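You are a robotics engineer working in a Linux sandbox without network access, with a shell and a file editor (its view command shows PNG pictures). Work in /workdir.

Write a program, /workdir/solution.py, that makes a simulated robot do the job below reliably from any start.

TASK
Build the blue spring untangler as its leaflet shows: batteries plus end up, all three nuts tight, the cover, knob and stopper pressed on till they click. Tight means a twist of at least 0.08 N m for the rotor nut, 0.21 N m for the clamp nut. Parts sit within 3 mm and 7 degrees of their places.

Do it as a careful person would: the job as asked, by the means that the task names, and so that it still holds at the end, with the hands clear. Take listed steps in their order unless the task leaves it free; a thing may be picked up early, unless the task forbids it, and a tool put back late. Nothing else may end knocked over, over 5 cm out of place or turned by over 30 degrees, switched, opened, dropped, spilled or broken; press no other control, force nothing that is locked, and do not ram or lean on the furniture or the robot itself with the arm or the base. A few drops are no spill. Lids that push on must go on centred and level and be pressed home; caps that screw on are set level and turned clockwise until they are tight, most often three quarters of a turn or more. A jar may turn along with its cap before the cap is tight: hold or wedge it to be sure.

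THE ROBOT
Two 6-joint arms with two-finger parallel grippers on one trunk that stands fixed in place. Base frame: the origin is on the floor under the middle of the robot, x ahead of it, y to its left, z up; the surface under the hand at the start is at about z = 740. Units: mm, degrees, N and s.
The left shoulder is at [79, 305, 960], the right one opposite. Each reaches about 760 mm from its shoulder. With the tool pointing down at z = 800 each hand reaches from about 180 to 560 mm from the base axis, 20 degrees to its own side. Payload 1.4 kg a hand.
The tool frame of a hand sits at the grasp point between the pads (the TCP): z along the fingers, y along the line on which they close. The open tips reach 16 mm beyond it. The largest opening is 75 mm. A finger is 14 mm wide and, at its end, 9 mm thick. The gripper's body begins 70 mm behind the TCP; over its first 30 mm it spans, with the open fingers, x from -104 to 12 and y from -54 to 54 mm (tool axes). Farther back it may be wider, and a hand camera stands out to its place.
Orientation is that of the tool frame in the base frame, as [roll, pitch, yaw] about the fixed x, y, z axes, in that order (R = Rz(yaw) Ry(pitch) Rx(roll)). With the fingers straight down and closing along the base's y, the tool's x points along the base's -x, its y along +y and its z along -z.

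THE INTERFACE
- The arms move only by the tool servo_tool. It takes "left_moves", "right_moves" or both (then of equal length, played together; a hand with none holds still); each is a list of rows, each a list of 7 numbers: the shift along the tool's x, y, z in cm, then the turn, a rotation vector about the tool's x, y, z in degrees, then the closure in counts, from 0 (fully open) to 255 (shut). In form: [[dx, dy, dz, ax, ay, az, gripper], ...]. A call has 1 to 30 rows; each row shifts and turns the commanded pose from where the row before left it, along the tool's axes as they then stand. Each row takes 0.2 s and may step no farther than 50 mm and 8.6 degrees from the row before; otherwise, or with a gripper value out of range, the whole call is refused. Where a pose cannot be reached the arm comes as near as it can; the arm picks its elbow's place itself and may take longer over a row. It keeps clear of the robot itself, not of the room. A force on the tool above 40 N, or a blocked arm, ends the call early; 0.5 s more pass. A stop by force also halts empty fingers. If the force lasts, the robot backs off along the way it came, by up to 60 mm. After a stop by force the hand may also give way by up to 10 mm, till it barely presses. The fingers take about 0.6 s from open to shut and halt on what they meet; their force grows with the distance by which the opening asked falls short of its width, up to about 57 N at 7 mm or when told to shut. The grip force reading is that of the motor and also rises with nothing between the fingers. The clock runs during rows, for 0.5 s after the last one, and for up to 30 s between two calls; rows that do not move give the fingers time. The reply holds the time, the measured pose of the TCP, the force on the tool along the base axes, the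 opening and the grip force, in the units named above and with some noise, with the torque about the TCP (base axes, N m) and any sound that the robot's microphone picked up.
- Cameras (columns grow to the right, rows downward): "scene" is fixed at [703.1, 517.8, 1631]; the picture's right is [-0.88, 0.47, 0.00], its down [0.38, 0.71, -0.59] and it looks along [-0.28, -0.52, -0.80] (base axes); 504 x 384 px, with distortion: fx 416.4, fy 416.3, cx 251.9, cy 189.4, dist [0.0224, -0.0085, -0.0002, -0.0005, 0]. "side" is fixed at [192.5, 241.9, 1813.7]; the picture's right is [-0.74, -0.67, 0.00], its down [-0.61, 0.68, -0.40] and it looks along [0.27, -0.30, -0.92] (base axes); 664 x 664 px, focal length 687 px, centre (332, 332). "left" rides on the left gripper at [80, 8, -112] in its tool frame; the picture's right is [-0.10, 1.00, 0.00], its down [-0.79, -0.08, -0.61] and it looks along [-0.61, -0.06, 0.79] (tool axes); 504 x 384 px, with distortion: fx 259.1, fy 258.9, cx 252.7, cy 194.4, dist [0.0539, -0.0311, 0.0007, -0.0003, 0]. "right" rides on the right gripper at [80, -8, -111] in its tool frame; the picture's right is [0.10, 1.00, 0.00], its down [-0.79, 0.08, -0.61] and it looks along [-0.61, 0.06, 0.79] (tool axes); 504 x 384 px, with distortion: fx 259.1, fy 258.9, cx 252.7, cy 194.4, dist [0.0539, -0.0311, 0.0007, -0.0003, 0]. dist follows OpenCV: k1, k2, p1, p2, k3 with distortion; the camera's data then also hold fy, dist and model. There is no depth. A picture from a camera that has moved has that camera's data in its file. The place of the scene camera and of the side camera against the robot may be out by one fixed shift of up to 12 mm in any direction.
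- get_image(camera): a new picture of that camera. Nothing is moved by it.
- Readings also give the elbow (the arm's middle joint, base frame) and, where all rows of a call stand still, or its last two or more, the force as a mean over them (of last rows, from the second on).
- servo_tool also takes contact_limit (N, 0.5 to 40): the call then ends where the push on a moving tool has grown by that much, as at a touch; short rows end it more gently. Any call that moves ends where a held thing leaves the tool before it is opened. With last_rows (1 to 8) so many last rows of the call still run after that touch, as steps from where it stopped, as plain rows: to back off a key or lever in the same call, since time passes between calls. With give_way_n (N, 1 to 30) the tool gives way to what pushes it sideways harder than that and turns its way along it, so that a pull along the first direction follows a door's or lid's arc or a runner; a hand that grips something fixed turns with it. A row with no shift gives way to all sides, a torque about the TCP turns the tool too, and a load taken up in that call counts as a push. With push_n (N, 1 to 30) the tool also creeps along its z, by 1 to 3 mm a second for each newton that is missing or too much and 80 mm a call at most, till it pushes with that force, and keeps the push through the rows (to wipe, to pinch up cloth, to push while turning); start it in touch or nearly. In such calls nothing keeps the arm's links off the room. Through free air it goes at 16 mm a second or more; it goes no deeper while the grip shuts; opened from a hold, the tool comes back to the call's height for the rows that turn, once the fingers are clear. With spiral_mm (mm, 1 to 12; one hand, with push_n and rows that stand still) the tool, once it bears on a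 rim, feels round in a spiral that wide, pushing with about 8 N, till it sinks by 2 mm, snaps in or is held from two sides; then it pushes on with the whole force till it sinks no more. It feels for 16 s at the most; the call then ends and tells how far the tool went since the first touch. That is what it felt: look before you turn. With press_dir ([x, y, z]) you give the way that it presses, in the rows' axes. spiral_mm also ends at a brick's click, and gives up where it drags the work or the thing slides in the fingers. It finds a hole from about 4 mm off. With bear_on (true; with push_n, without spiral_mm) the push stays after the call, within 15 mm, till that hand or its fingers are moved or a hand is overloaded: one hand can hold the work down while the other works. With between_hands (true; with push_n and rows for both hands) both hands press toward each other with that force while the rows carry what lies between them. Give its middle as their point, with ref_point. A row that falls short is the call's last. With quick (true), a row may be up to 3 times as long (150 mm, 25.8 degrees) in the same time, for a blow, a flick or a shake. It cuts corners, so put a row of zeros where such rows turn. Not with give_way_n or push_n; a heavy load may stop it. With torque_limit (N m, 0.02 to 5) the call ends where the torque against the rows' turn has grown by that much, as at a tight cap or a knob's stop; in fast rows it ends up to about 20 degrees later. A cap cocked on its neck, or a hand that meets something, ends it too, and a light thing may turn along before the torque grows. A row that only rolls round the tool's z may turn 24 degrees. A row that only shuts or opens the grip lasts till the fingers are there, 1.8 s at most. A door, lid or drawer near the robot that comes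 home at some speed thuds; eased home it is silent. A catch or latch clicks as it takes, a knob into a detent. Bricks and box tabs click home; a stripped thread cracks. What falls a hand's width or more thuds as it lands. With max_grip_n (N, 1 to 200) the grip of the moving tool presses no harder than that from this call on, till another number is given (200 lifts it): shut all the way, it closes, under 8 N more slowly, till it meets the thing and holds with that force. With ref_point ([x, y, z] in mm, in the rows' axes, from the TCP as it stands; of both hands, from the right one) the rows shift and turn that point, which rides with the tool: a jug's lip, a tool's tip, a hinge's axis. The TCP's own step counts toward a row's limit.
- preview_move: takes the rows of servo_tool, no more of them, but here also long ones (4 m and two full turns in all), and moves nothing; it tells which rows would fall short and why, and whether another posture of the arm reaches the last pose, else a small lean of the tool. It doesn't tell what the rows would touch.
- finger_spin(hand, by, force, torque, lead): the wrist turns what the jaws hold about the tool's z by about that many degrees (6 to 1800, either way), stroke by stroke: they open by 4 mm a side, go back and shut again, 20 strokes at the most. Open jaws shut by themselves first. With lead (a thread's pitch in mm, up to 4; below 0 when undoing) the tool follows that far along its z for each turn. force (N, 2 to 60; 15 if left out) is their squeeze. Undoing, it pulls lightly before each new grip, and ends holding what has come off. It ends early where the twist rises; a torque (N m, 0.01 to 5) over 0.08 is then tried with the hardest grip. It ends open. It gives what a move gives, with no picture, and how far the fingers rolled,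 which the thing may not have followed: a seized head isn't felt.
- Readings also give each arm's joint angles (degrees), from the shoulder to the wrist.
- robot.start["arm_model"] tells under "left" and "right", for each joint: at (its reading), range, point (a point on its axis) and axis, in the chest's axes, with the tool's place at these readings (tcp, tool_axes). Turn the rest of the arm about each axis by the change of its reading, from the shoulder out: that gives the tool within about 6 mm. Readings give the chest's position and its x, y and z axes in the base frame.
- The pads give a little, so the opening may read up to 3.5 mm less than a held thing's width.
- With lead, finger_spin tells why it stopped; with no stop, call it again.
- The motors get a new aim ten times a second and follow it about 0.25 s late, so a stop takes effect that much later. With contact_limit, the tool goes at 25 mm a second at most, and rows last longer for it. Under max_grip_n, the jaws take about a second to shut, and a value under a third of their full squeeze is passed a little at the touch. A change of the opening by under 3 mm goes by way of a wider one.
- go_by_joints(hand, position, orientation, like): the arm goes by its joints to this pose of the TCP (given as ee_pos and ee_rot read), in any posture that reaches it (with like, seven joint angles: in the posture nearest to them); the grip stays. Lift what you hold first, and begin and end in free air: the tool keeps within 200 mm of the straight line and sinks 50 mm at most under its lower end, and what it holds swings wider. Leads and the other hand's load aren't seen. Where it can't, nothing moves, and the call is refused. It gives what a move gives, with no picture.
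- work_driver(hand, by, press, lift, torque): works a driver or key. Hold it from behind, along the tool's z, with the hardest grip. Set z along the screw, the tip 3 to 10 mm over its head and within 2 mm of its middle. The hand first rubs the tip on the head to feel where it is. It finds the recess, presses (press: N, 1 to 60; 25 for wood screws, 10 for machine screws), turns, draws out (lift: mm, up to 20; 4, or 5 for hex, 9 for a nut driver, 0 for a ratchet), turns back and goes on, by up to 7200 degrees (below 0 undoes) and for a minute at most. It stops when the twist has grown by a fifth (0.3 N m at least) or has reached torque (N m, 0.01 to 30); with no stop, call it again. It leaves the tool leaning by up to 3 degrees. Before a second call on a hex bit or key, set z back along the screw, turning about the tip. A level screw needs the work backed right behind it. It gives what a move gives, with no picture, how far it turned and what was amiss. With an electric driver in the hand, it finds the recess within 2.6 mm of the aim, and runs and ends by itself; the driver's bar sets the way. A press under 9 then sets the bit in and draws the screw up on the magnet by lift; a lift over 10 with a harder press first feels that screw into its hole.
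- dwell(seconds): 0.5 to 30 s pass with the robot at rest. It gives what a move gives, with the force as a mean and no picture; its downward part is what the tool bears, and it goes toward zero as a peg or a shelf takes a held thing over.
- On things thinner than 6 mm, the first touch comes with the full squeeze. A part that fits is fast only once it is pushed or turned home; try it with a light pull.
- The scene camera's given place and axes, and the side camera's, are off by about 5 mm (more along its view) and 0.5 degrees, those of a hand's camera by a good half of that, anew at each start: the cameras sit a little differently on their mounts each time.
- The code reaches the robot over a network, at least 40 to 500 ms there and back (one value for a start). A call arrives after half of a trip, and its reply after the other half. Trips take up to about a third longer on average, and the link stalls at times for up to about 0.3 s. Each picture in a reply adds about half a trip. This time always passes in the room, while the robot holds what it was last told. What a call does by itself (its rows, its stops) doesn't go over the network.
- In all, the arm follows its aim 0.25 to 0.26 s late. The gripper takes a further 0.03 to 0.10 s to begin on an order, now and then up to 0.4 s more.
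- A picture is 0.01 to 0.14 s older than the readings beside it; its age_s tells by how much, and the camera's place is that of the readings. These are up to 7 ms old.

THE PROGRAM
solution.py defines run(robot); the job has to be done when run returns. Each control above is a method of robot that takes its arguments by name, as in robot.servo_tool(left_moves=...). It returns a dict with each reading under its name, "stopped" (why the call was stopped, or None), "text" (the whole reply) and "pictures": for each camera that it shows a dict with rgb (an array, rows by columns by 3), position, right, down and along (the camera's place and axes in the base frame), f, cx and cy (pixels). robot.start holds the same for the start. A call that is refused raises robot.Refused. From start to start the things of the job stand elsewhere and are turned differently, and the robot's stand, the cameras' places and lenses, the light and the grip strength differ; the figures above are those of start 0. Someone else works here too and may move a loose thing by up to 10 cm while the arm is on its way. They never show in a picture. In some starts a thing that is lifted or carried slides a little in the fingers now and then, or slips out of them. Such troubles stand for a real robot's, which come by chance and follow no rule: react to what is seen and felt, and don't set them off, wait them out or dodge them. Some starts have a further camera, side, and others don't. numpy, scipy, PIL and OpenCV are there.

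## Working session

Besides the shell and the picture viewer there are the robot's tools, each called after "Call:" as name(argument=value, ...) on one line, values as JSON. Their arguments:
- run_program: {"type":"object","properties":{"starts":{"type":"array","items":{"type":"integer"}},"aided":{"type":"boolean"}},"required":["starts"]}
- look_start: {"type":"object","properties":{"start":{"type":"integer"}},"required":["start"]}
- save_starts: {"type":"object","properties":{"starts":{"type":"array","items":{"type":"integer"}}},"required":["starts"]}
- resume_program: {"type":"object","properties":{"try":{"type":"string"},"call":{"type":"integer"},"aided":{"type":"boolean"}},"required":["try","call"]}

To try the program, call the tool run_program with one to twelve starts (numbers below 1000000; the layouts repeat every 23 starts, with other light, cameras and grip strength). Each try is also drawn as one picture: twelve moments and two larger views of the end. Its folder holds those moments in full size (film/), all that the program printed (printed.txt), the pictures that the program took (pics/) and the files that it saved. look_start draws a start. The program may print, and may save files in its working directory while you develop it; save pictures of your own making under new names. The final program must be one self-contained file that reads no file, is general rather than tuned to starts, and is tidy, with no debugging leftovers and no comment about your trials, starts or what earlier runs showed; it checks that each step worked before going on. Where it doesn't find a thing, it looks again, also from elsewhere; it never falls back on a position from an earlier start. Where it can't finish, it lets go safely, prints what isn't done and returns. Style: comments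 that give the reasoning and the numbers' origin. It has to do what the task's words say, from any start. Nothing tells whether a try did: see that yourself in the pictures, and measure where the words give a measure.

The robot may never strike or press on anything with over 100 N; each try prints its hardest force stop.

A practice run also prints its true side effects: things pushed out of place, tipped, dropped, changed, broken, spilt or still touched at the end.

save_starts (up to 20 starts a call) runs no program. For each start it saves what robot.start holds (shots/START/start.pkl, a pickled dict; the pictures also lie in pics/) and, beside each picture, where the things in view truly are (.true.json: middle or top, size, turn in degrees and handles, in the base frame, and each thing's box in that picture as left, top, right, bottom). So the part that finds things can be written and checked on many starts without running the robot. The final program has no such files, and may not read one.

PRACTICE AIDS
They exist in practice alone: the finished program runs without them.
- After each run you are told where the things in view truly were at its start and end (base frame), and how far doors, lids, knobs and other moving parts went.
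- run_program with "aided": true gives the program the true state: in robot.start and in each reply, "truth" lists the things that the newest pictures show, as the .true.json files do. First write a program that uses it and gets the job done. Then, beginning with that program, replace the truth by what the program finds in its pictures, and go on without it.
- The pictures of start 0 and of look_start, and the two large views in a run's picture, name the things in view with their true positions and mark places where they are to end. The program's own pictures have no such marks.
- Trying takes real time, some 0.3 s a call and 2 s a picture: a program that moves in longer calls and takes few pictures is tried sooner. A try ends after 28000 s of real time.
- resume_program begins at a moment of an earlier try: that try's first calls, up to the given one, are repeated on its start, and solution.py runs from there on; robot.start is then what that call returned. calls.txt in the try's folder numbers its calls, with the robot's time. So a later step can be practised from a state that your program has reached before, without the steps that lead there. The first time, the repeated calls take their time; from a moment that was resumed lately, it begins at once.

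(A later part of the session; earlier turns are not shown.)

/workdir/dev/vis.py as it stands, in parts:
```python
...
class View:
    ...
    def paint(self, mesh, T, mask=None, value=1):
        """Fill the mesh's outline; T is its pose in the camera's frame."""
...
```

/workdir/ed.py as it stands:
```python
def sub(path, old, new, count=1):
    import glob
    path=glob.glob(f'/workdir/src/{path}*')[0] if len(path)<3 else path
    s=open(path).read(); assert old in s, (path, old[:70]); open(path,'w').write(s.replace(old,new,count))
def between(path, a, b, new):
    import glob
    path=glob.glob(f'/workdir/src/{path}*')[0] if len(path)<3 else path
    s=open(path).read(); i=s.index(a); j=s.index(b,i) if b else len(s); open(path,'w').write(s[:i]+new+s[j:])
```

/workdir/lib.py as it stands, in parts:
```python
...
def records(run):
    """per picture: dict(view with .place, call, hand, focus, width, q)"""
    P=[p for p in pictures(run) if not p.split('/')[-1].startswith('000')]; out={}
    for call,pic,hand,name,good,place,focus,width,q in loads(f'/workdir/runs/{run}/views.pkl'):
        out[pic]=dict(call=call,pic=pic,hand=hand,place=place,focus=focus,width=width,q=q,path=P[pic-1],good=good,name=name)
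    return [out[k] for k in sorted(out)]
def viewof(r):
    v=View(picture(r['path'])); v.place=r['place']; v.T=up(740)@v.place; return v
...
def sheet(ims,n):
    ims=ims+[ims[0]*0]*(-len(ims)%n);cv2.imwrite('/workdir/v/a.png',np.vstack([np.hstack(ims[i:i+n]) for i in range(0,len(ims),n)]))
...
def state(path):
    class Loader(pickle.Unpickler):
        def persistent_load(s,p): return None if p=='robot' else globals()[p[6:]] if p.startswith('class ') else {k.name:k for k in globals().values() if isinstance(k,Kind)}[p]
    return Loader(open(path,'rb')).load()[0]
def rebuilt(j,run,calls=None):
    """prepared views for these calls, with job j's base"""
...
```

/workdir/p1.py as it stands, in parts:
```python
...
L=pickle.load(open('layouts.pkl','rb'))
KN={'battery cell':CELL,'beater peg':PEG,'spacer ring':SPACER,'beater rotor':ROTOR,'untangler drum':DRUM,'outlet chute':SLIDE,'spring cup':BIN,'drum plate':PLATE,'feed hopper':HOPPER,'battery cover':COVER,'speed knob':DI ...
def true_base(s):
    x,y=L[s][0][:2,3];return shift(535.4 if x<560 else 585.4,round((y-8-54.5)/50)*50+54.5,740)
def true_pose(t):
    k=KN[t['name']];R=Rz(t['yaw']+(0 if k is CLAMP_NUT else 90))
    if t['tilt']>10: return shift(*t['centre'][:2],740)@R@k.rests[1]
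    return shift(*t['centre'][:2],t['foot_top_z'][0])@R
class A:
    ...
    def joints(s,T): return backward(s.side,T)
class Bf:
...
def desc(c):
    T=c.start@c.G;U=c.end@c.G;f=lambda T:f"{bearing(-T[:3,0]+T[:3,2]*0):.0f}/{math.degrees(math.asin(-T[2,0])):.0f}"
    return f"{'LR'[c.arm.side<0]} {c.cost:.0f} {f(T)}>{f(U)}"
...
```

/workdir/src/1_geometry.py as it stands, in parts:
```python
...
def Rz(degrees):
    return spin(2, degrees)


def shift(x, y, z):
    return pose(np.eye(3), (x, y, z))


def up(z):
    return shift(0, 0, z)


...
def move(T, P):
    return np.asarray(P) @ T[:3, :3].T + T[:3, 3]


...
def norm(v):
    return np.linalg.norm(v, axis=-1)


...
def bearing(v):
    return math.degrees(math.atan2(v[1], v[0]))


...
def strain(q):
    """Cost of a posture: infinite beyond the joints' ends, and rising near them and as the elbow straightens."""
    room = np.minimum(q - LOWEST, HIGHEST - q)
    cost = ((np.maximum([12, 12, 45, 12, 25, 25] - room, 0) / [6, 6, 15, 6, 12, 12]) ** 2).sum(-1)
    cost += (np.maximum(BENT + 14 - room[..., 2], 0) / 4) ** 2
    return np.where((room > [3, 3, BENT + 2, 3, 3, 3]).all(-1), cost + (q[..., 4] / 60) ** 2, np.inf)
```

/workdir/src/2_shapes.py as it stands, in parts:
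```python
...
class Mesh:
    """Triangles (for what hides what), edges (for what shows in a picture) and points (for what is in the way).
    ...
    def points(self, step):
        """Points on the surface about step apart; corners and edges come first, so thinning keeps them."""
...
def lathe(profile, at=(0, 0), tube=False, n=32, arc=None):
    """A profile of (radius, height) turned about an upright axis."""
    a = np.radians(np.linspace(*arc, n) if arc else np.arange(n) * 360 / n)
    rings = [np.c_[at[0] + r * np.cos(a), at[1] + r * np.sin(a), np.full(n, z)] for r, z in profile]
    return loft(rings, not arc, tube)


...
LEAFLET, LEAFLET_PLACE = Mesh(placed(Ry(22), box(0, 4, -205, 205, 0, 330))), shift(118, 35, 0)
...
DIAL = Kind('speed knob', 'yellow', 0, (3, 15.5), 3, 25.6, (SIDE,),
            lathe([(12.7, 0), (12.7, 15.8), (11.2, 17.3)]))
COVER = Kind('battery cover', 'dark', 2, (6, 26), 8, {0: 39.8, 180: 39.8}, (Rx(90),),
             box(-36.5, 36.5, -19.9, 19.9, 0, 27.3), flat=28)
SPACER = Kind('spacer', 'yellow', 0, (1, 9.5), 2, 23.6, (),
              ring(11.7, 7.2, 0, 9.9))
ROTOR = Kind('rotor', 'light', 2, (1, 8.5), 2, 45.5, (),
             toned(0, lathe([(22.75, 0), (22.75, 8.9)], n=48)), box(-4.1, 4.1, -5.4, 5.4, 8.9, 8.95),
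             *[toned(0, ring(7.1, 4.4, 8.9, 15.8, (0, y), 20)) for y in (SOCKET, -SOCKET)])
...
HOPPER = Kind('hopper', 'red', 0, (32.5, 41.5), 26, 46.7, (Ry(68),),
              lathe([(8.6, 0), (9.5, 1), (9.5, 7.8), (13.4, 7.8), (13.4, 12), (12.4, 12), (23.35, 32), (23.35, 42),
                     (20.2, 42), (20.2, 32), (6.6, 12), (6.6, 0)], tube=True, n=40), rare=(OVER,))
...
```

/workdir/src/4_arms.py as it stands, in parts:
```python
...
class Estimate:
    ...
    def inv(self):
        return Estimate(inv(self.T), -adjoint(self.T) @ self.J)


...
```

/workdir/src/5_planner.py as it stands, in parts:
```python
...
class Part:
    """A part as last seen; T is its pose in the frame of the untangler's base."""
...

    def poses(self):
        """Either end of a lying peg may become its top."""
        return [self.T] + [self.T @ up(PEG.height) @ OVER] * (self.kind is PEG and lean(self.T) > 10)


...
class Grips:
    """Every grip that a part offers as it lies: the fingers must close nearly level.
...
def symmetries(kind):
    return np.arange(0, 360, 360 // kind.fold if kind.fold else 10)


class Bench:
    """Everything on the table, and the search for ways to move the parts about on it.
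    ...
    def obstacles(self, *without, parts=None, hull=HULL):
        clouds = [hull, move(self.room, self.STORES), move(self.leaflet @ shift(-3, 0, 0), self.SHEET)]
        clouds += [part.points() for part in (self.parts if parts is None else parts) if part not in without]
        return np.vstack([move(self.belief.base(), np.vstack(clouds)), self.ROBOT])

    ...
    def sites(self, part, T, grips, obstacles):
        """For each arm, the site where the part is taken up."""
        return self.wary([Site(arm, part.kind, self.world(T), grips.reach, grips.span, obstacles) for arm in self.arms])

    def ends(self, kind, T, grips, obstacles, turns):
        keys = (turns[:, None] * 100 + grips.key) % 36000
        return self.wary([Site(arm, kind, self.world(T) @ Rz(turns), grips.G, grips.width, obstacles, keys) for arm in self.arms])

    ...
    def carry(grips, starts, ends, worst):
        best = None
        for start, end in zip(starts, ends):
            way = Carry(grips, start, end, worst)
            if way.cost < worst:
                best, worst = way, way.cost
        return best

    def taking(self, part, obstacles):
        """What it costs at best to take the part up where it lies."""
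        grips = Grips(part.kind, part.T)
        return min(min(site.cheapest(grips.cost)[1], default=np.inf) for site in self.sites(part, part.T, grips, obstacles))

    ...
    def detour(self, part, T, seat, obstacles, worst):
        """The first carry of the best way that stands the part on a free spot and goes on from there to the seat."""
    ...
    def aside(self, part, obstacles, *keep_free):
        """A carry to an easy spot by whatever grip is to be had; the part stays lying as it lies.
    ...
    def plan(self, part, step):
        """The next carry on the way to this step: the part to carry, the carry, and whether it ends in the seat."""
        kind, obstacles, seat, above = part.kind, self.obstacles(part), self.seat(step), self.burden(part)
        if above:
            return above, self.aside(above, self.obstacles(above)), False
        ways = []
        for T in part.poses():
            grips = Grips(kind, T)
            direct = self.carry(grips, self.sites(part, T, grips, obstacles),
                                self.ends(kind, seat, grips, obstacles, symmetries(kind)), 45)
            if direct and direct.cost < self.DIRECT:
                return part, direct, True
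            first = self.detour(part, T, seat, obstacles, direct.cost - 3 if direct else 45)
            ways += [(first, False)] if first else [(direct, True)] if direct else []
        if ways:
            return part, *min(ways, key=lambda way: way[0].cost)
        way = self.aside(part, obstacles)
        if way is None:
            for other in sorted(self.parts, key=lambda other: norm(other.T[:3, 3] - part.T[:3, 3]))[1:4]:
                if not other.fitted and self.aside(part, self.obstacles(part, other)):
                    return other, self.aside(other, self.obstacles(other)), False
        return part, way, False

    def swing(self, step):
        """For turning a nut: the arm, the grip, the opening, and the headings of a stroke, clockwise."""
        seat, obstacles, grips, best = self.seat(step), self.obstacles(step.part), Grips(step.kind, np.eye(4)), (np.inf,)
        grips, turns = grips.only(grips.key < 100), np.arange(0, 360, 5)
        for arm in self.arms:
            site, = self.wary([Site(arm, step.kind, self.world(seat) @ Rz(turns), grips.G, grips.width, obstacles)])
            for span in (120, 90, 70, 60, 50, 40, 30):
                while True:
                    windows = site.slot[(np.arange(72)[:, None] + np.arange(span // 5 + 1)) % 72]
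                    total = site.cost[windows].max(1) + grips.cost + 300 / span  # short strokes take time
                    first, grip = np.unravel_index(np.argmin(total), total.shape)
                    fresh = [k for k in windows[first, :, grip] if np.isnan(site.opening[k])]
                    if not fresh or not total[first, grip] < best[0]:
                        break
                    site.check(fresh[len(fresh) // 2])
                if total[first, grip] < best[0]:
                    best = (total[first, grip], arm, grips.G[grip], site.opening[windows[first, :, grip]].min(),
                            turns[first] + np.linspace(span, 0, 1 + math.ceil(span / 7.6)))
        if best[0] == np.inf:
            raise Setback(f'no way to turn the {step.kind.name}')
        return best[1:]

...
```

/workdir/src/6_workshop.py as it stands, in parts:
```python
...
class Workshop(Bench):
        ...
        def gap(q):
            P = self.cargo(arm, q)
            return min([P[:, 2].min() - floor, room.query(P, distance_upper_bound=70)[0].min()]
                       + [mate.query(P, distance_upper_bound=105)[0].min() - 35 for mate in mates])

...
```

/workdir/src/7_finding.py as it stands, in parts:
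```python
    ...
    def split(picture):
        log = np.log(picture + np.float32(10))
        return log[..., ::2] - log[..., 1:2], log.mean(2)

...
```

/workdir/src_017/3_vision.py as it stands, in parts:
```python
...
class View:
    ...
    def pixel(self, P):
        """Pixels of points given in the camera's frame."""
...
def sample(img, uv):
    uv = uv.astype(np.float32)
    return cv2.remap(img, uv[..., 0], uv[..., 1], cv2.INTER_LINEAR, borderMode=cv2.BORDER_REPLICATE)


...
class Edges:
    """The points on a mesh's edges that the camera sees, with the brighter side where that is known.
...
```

```bash
cd /workdir && cat > e6.py <<'EOF'
from ed import *
between('5', "        ways = []\n", "    def swing(", '''        ways = []
        for T in part.poses():
            grips = Grips(kind, T)
            direct = self.carry(grips, self.sites(part, T, grips, obstacles),
                                self.ends(kind, seat, grips, obstacles, symmetries(kind)), 45)
            if direct and direct.cost < self.DIRECT:
                return part, direct, True
            first = self.detour(part, T, seat, obstacles, direct.cost - 3 if direct else 45)
            ways += [(first.cost, part, first, False)] if first else [(direct.cost, part, direct, True)] if direct else []
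        if not ways or self.taking(part, obstacles) > 14:
            # it is hard to get at: a makeshift grip may do better, above all once a neighbour is out of the way
            for other in [part] + [other for other in self.parts if other is not part and not other.fitted and part.gap(other) < 60]:
                freed = self.aside(part, self.obstacles(part, other))
                way = freed and (freed if other is part else self.aside(other, self.obstacles(other)))
                ways += [(freed.cost + 4 + (other is not part) * (2 + way.cost / 2), other, way, False)] if way else []
        return min(ways, key=lambda way: way[0], default=(0, part, None, False))[1:]

''')
sub('5', '''    def poses(self):''', '''    def gap(self, other):
        return cKDTree(self.points()).query(other.points())[0].min()

    def poses(self):''')
EOF
python3 e6.py; cat > p7.py <<'EOF'
import sys; A0=sys.argv[1:]; sys.argv=sys.argv[:1]; __name__='x'
exec(open('p1.py').read())
for s,kind in ((11,DIAL),(5,COVER),(17,ROTOR),(12,COVER),(8,SPACER),(10,HOPPER)):
    B=true_base(s);b=Bench(Bf(B),[A(1),A(-1)])
    b.parts=[Part(KN[t['name']],inv(B)@true_pose(t)) for t in L[s][1]]
    p=[p for p in b.parts if p.kind is kind][0]; st=[st for st in b.steps if st.kind is kind][0]
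    for x in b.steps[:b.steps.index(st)]:
        q=[q for q in b.parts if q.kind is x.kind and not q.fitted][0]; q.T=x.seat; q.fitted=True; x.part=q
    t=time.time(); o,c,f=b.plan(p,st); T=c.start@c.reach
    print(s,kind.name,p.T[:2,3],o.kind.name,desc(c),f,'q',c.arm.joints(T),c.arm.joints(up(45)@T),'strain',strain(c.arm.joints(T)),strain(c.arm.joints(up(45)@T)),'taking',b.taking(p,b.obstacles(p)),c.reach[:3,3],f'{time.time()-t:.0f}s',flush=True)
EOF
(python3 p7.py > p1a.txt & python3 p1.py 5 > p1b.txt; wait); cat p1a.txt p1b.txt
```

```text
11 speed knob [190.6 357.5] speed knob L 18 -20/52>-50/52 False q [ -6.   70.6  57.4   0.4  -9.4 -15. ] [ -6.   65.4  57.    5.9  -9.4 -15. ] strain 0.03272164618279194 0.03789779274176017 taking 25.802768112890963 [ 5.3  9.7 22. ] 8s
5 battery cover [ 38.6 201.5] battery cover L 8 -75/43>-30/43 False q [  4.6  67.7  51.9  43.3 -40.1 -64.5] [  4.6  64.2  48.4  50.3 -40.1 -64.5] strain 0.6540670418983152 0.9225528274442537 taking 20.790434333041464 [-13.   -0.9  29. ] 8s
17 rotor [159.6 351.5] rotor L 15 0/52>-10/52 False q [-4.4 76.8 45.3  6.   3.5  2.7] [-4.4 71.8 45.  11.3  3.5  2.7] strain 0.9511422289189787 1.0277609204619336 taking 9.420179851593575 [ 6.9 -4.  18. ] 16s
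12 battery cover [163.6 360.5] battery cover L 11 38/55>-67/55 False q [23.1 76.  45.3  4.9 13.5  9.7] [23.1 71.2 44.5 10.5 13.5  9.7] strain 0.991535464901389 1.2736849133675514 taking inf [29.5  0.2 33. ] 4s
8 spacer [-120.4  292.5] spacer L 13 -104/40>-0/40 True q [   3.5   43.5  101.1   49.6  -37.8 -112.4] [   3.5   37.7   99.2   57.3  -37.8 -112.4] strain 3.0029709791460406 3.0029709791460406 taking 1.2447670496141203 [-4.9 -0.9 19. ] 8s
10 hopper [ -14.2 -118.6] hopper R 15 -28/8>-90/-60 True q [ 11.7  50.3  79.7  43.8  -5.1 -39.4] [ 11.7  46.2  76.2  51.4  -5.1 -39.4] strain 0.0072321964569914375 0.0072321964569914375 taking 5.56134989773886 [-8.   0.  41.5] 5s
5 [585.4  54.5] 96s battery cover: L 8 -75/43>-30/43 skew9 | L 8 -30/52>0/52; rotor: L 6 -59/25>10/25 | L 16 -20/70>0/70; peg: plate R 4 -24/40>66/40 | R 14 57/40>-18/40 skew28 | L 7 -18/48>-140/-35 | L 7 -50/40>-30/40
```

```bash
cd /workdir && cat > o1.py <<'EOF'
from lib import *
ims=[]
TW=Mesh(lathe([(58,0),(58,60)],(258,338),n=24))
for run in ['017_start98','017_start92','017_start100','017_start104','017_start105','017_start113','017_start109','017_start99','017_start94']:
    j=state(sorted(glob.glob(f'runs/{run}/state_*'))[0]); c=[]
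    for r in records(run)[:60]:
        if not r['good'] and r['name']=='base': continue
        P=move(inv(r['place']),[258,338,20])
        if P[2]>100 and abs(P[0]/P[2])<.75 and -.6<P[1]/P[2]<.3: c.append((norm(P),r))
    for d,r in sorted(c,key=lambda x:x[0])[:1]:
        v=viewof(r); im=(255*(v.rgb/255.)**.7).astype('uint8')[...,::-1].copy()
        for m,T in ((TW,np.eye(4)),(LEAFLET,j.leaflet)):
            T=inv(v.place)@T; e=Edges(v,m,T,None,3)
            for p in v.pixel(move(T,e.P)): cv2.circle(im,tuple((p*16).astype(int)),12,(0,255,0),-1,cv2.LINE_AA,4)
        ims.append(im[::-1,::-1]); print(run,r['call'],d,j.leaflet[:2,3],bearing(j.leaflet[:,0]))
sheet(ims,3)
EOF
python3 o1.py
```

```text
017_start98 129 245.2683126126483 [106.  35.] 5.0
017_start92 42 229.36235907103088 [116.  35.] 0.0
017_start100 91 450.1366299791182 [132.  35.] 0.0
017_start104 43 260.9180374571324 [132.  35.] -2.5
017_start105 36 289.2584434061081 [120.  35.] 0.0
017_start113 35 427.2196560781658 [128.  35.] -1.0
017_start109 104 243.94352576855525 [116.  35.] 0.0
017_start99 23 361.9657901386175 [135.4  35.9] -0.3118836158012008
017_start94 23 453.86461627017815 [108.  35.] -1.0
```

View /workdir/v/a.png

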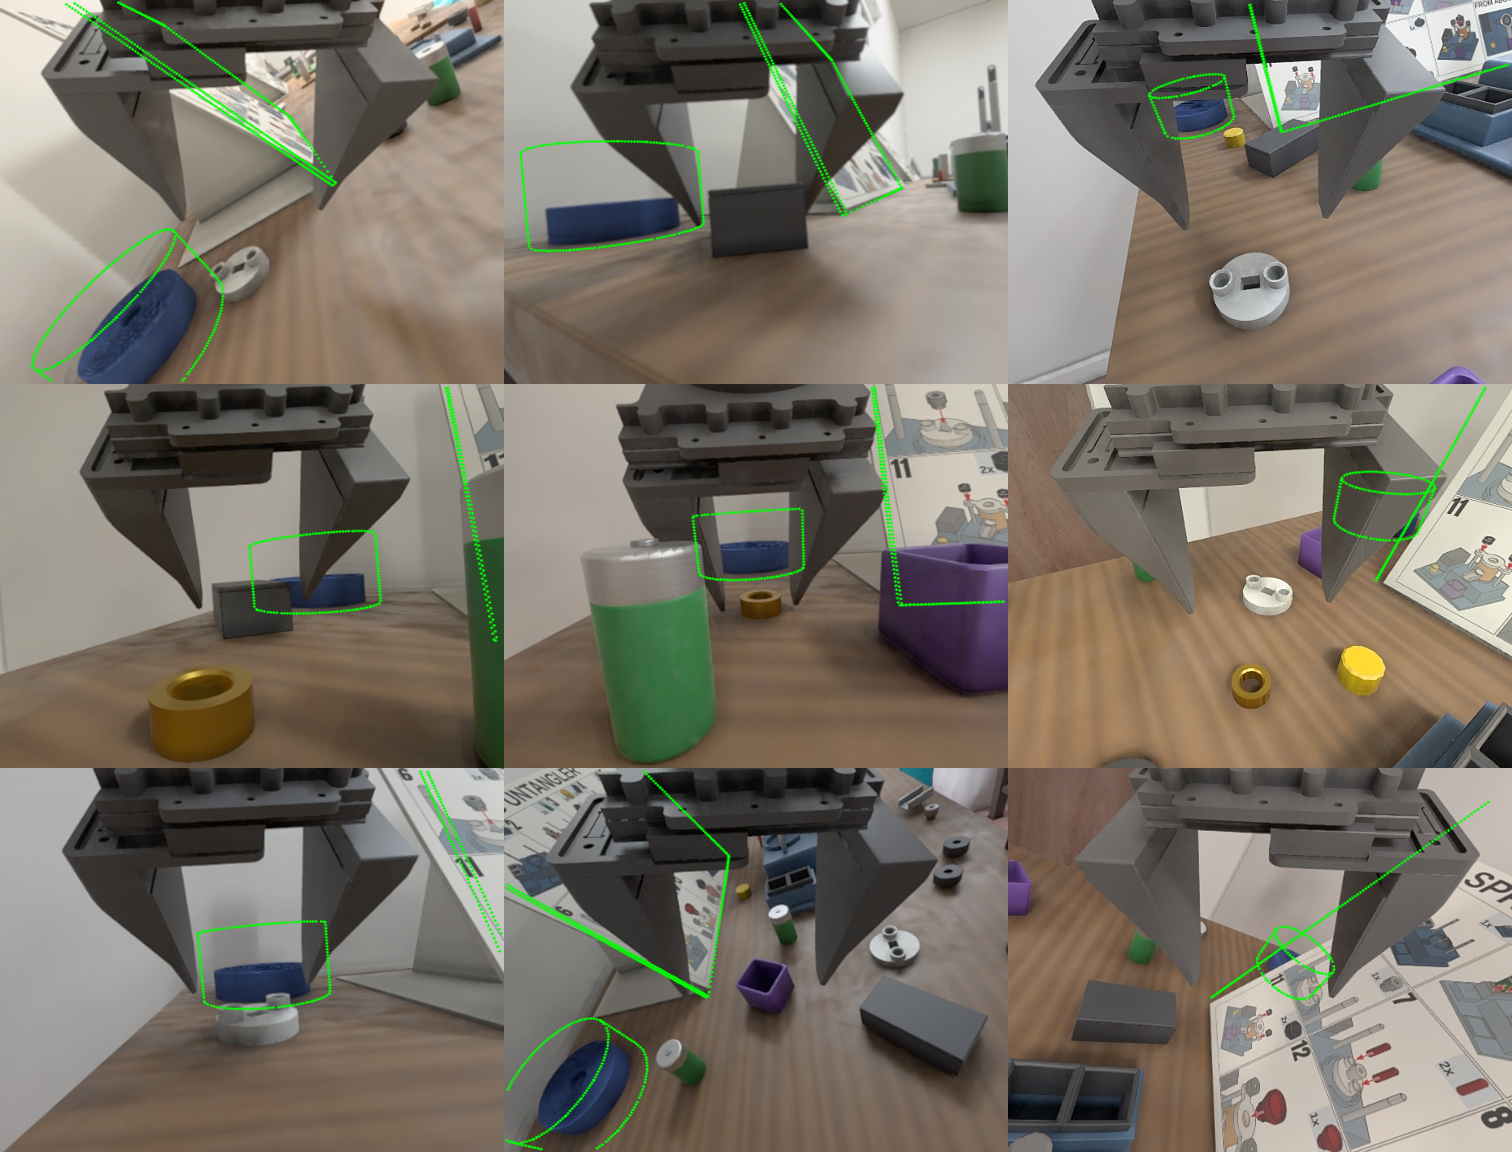

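```bash
cd /workdir && cat > o2.py <<'EOF'
from lib import *
import time
def find(self, views, half):
    poses = np.array([LEAFLET_PLACE @ shift(x, 0, 0) @ Rz(yaw) for x in range(-26, 27, 2) for yaw in np.arange(-5, 5.1, 0.5)])
    y = np.arange(-240, 241, 4.0); foot = y[:, None] * [0, 1, 0, 0] + [0, 0, 0, 1]; E = 0; N=0
    for view in views:
        before, on = (view.pixel(np.einsum('nij,kj->nki', inv(view.place) @ poses, foot + offset)[..., :3]) for offset in ([-3, 0, 0, 0], [1.2, 0, 3, 0]))
        free = view.free(on.reshape(-1, 2)).reshape(len(poses), -1).all(0)
        w=sample(view.paint['wood'], before)*free
        E = E + w * sample(view.paint['light'], on); N=N+w
    k=np.argmax(E[:,np.abs(y)<180].sum(1))
    return poses[k],E[k],N[k]
for run in sys.argv[1:]:
    f=sorted(glob.glob(f'runs/{run}/state_*'))[0]; j=state(f); last=int(f.split('state_')[1][:4])
    calls=[r['call'] for r in records(run) if r['call']<=last and r['good']]
    views=rebuilt(j,run,calls[1:4]+calls[5:])
    for vs in (views[:6],views[-14:]):
        T,E,N=find(j,vs,205)
        print(run[4:],len(vs),T[:2,3],round(bearing(T[:,0]),1),''.join('.' if n<.5 else str(min(int(10*e/n),9)) for e,n in zip(E,N)),flush=True)
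EOF
(python3 o2.py 017_start98 017_start92 017_start100 017_start104 017_start105 > p1a.txt & python3 o2.py 017_start113 017_start109 017_start99 017_start94 017_start102 017_start106 > p1b.txt; wait); cat p1a.txt p1b.txt
```

```text
start98 6 [106.  35.] 5.0 00000000000000000000000000000004000001021222333444565444445555564544555379999999999898888998999999999999999999.9913210000
start98 8 [106.  35.] 5.0 00000000000000000000000000000004000001021222333444565444445556565555656489999999999898888998999999999999999999.9913210000
start92 6 [116.  35.] 0.0 1122004999.....9....99.9999799......9999999..99999.9999999998989999999999999999999999999999999999999999999999999999100000
start92 10 [114.  35.] -0.5 1111112777887887887888877878799889854455332344323334242343332323666777887777777787888888888888999999999999999999988100000
start100 6 [132.  35.] 0.0 0000000799....99999999999999889888888889999999777799999877667888777887777788887777767777777777765559999999999999999970000
start100 7 [132.  35.] 0.0 0000000799....99999999999999889888888889999999777799999877667888777887777788887777767777777777765559999999999999999970000
start104 6 [132.  35.] -2.5 00000356766788865....9999877888888888788888777666666666766763437888789999998889999999999999999999999999999999999995000000
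start104 9 [132.  35.] -2.5 00000356766788865....9999877888888888788888777666666666766763437888789999998889999999999999999999999999999999974442000000
start105 6 [120.  35.] 0.0 1114.............99....99999999999999999999999999999999999999999999999999988999999999999999999999999988999999999795000000
start105 9 [120.  35.] 0.0 1114.............99....99999999999999999999999999999999999999999999999999988999999999999999999999999988999999999784000000
start113 6 [128.  35.] -1.0 .......99......998999999999989988888888999989999989999888877777888898888888889888788898898888888888888999999995320000000.
start113 11 [128.  35.] -1.0 112299999999999999999999999999988898888888878888888898889898888988999888888889888788998898888888888888999999995320000000.
start109 6 [116.  35.] 0.0 000000239999999999999999999999999999999999999999999999999...6.7..88999999999999999999999999999999999999799999999998300000
start109 9 [116.  35.] 0.0 000000239999999999999999999999999999999899999999998999999...6.7..88999999999999999999999999999999999999799999999986200000
start99 6 [136.  35.] -0.5 ..........................9.....89999999999999998999999999889998899899998999899999887777776788878887799999999999900000000
start99 14 [134.  35.] -1.0 0000466767788776777888777777777778889999999999987778898877877787776776775666767777775553444465555555569999999999900000000
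start94 6 [108.  35.] -1.0 4467235532334667888888888887689999998887888888888877878888878888777788888888888889989999999999999999999999999980000000000
start94 10 [108.  35.] -1.0 4467235532334667888888888887689999998887888888787778888888878888777788888888999999999999999999999999999999964420000000000
start102 6 [128.  35.] 2.0 00000000001..998989989999999999998888988777788877775565666677777777567766788778888899999999999999999999999999999999997400
start102 9 [128.  35.] 2.0 0000000000249999999999999999999998999988888888877776665666676777776668777888888888899999999999999999999999999999999997410
start106 6 [130.  35.] -1.0 000000000000000000234466678777767865...5545555555555555555566666776666689999999999999999999999999999999999999999999988730
start106 7 [130.  35.] -1.0 000000000000000000234466678777767865...5545555555555555555566666776666689999999999999999999999888999888888777676776666520
```

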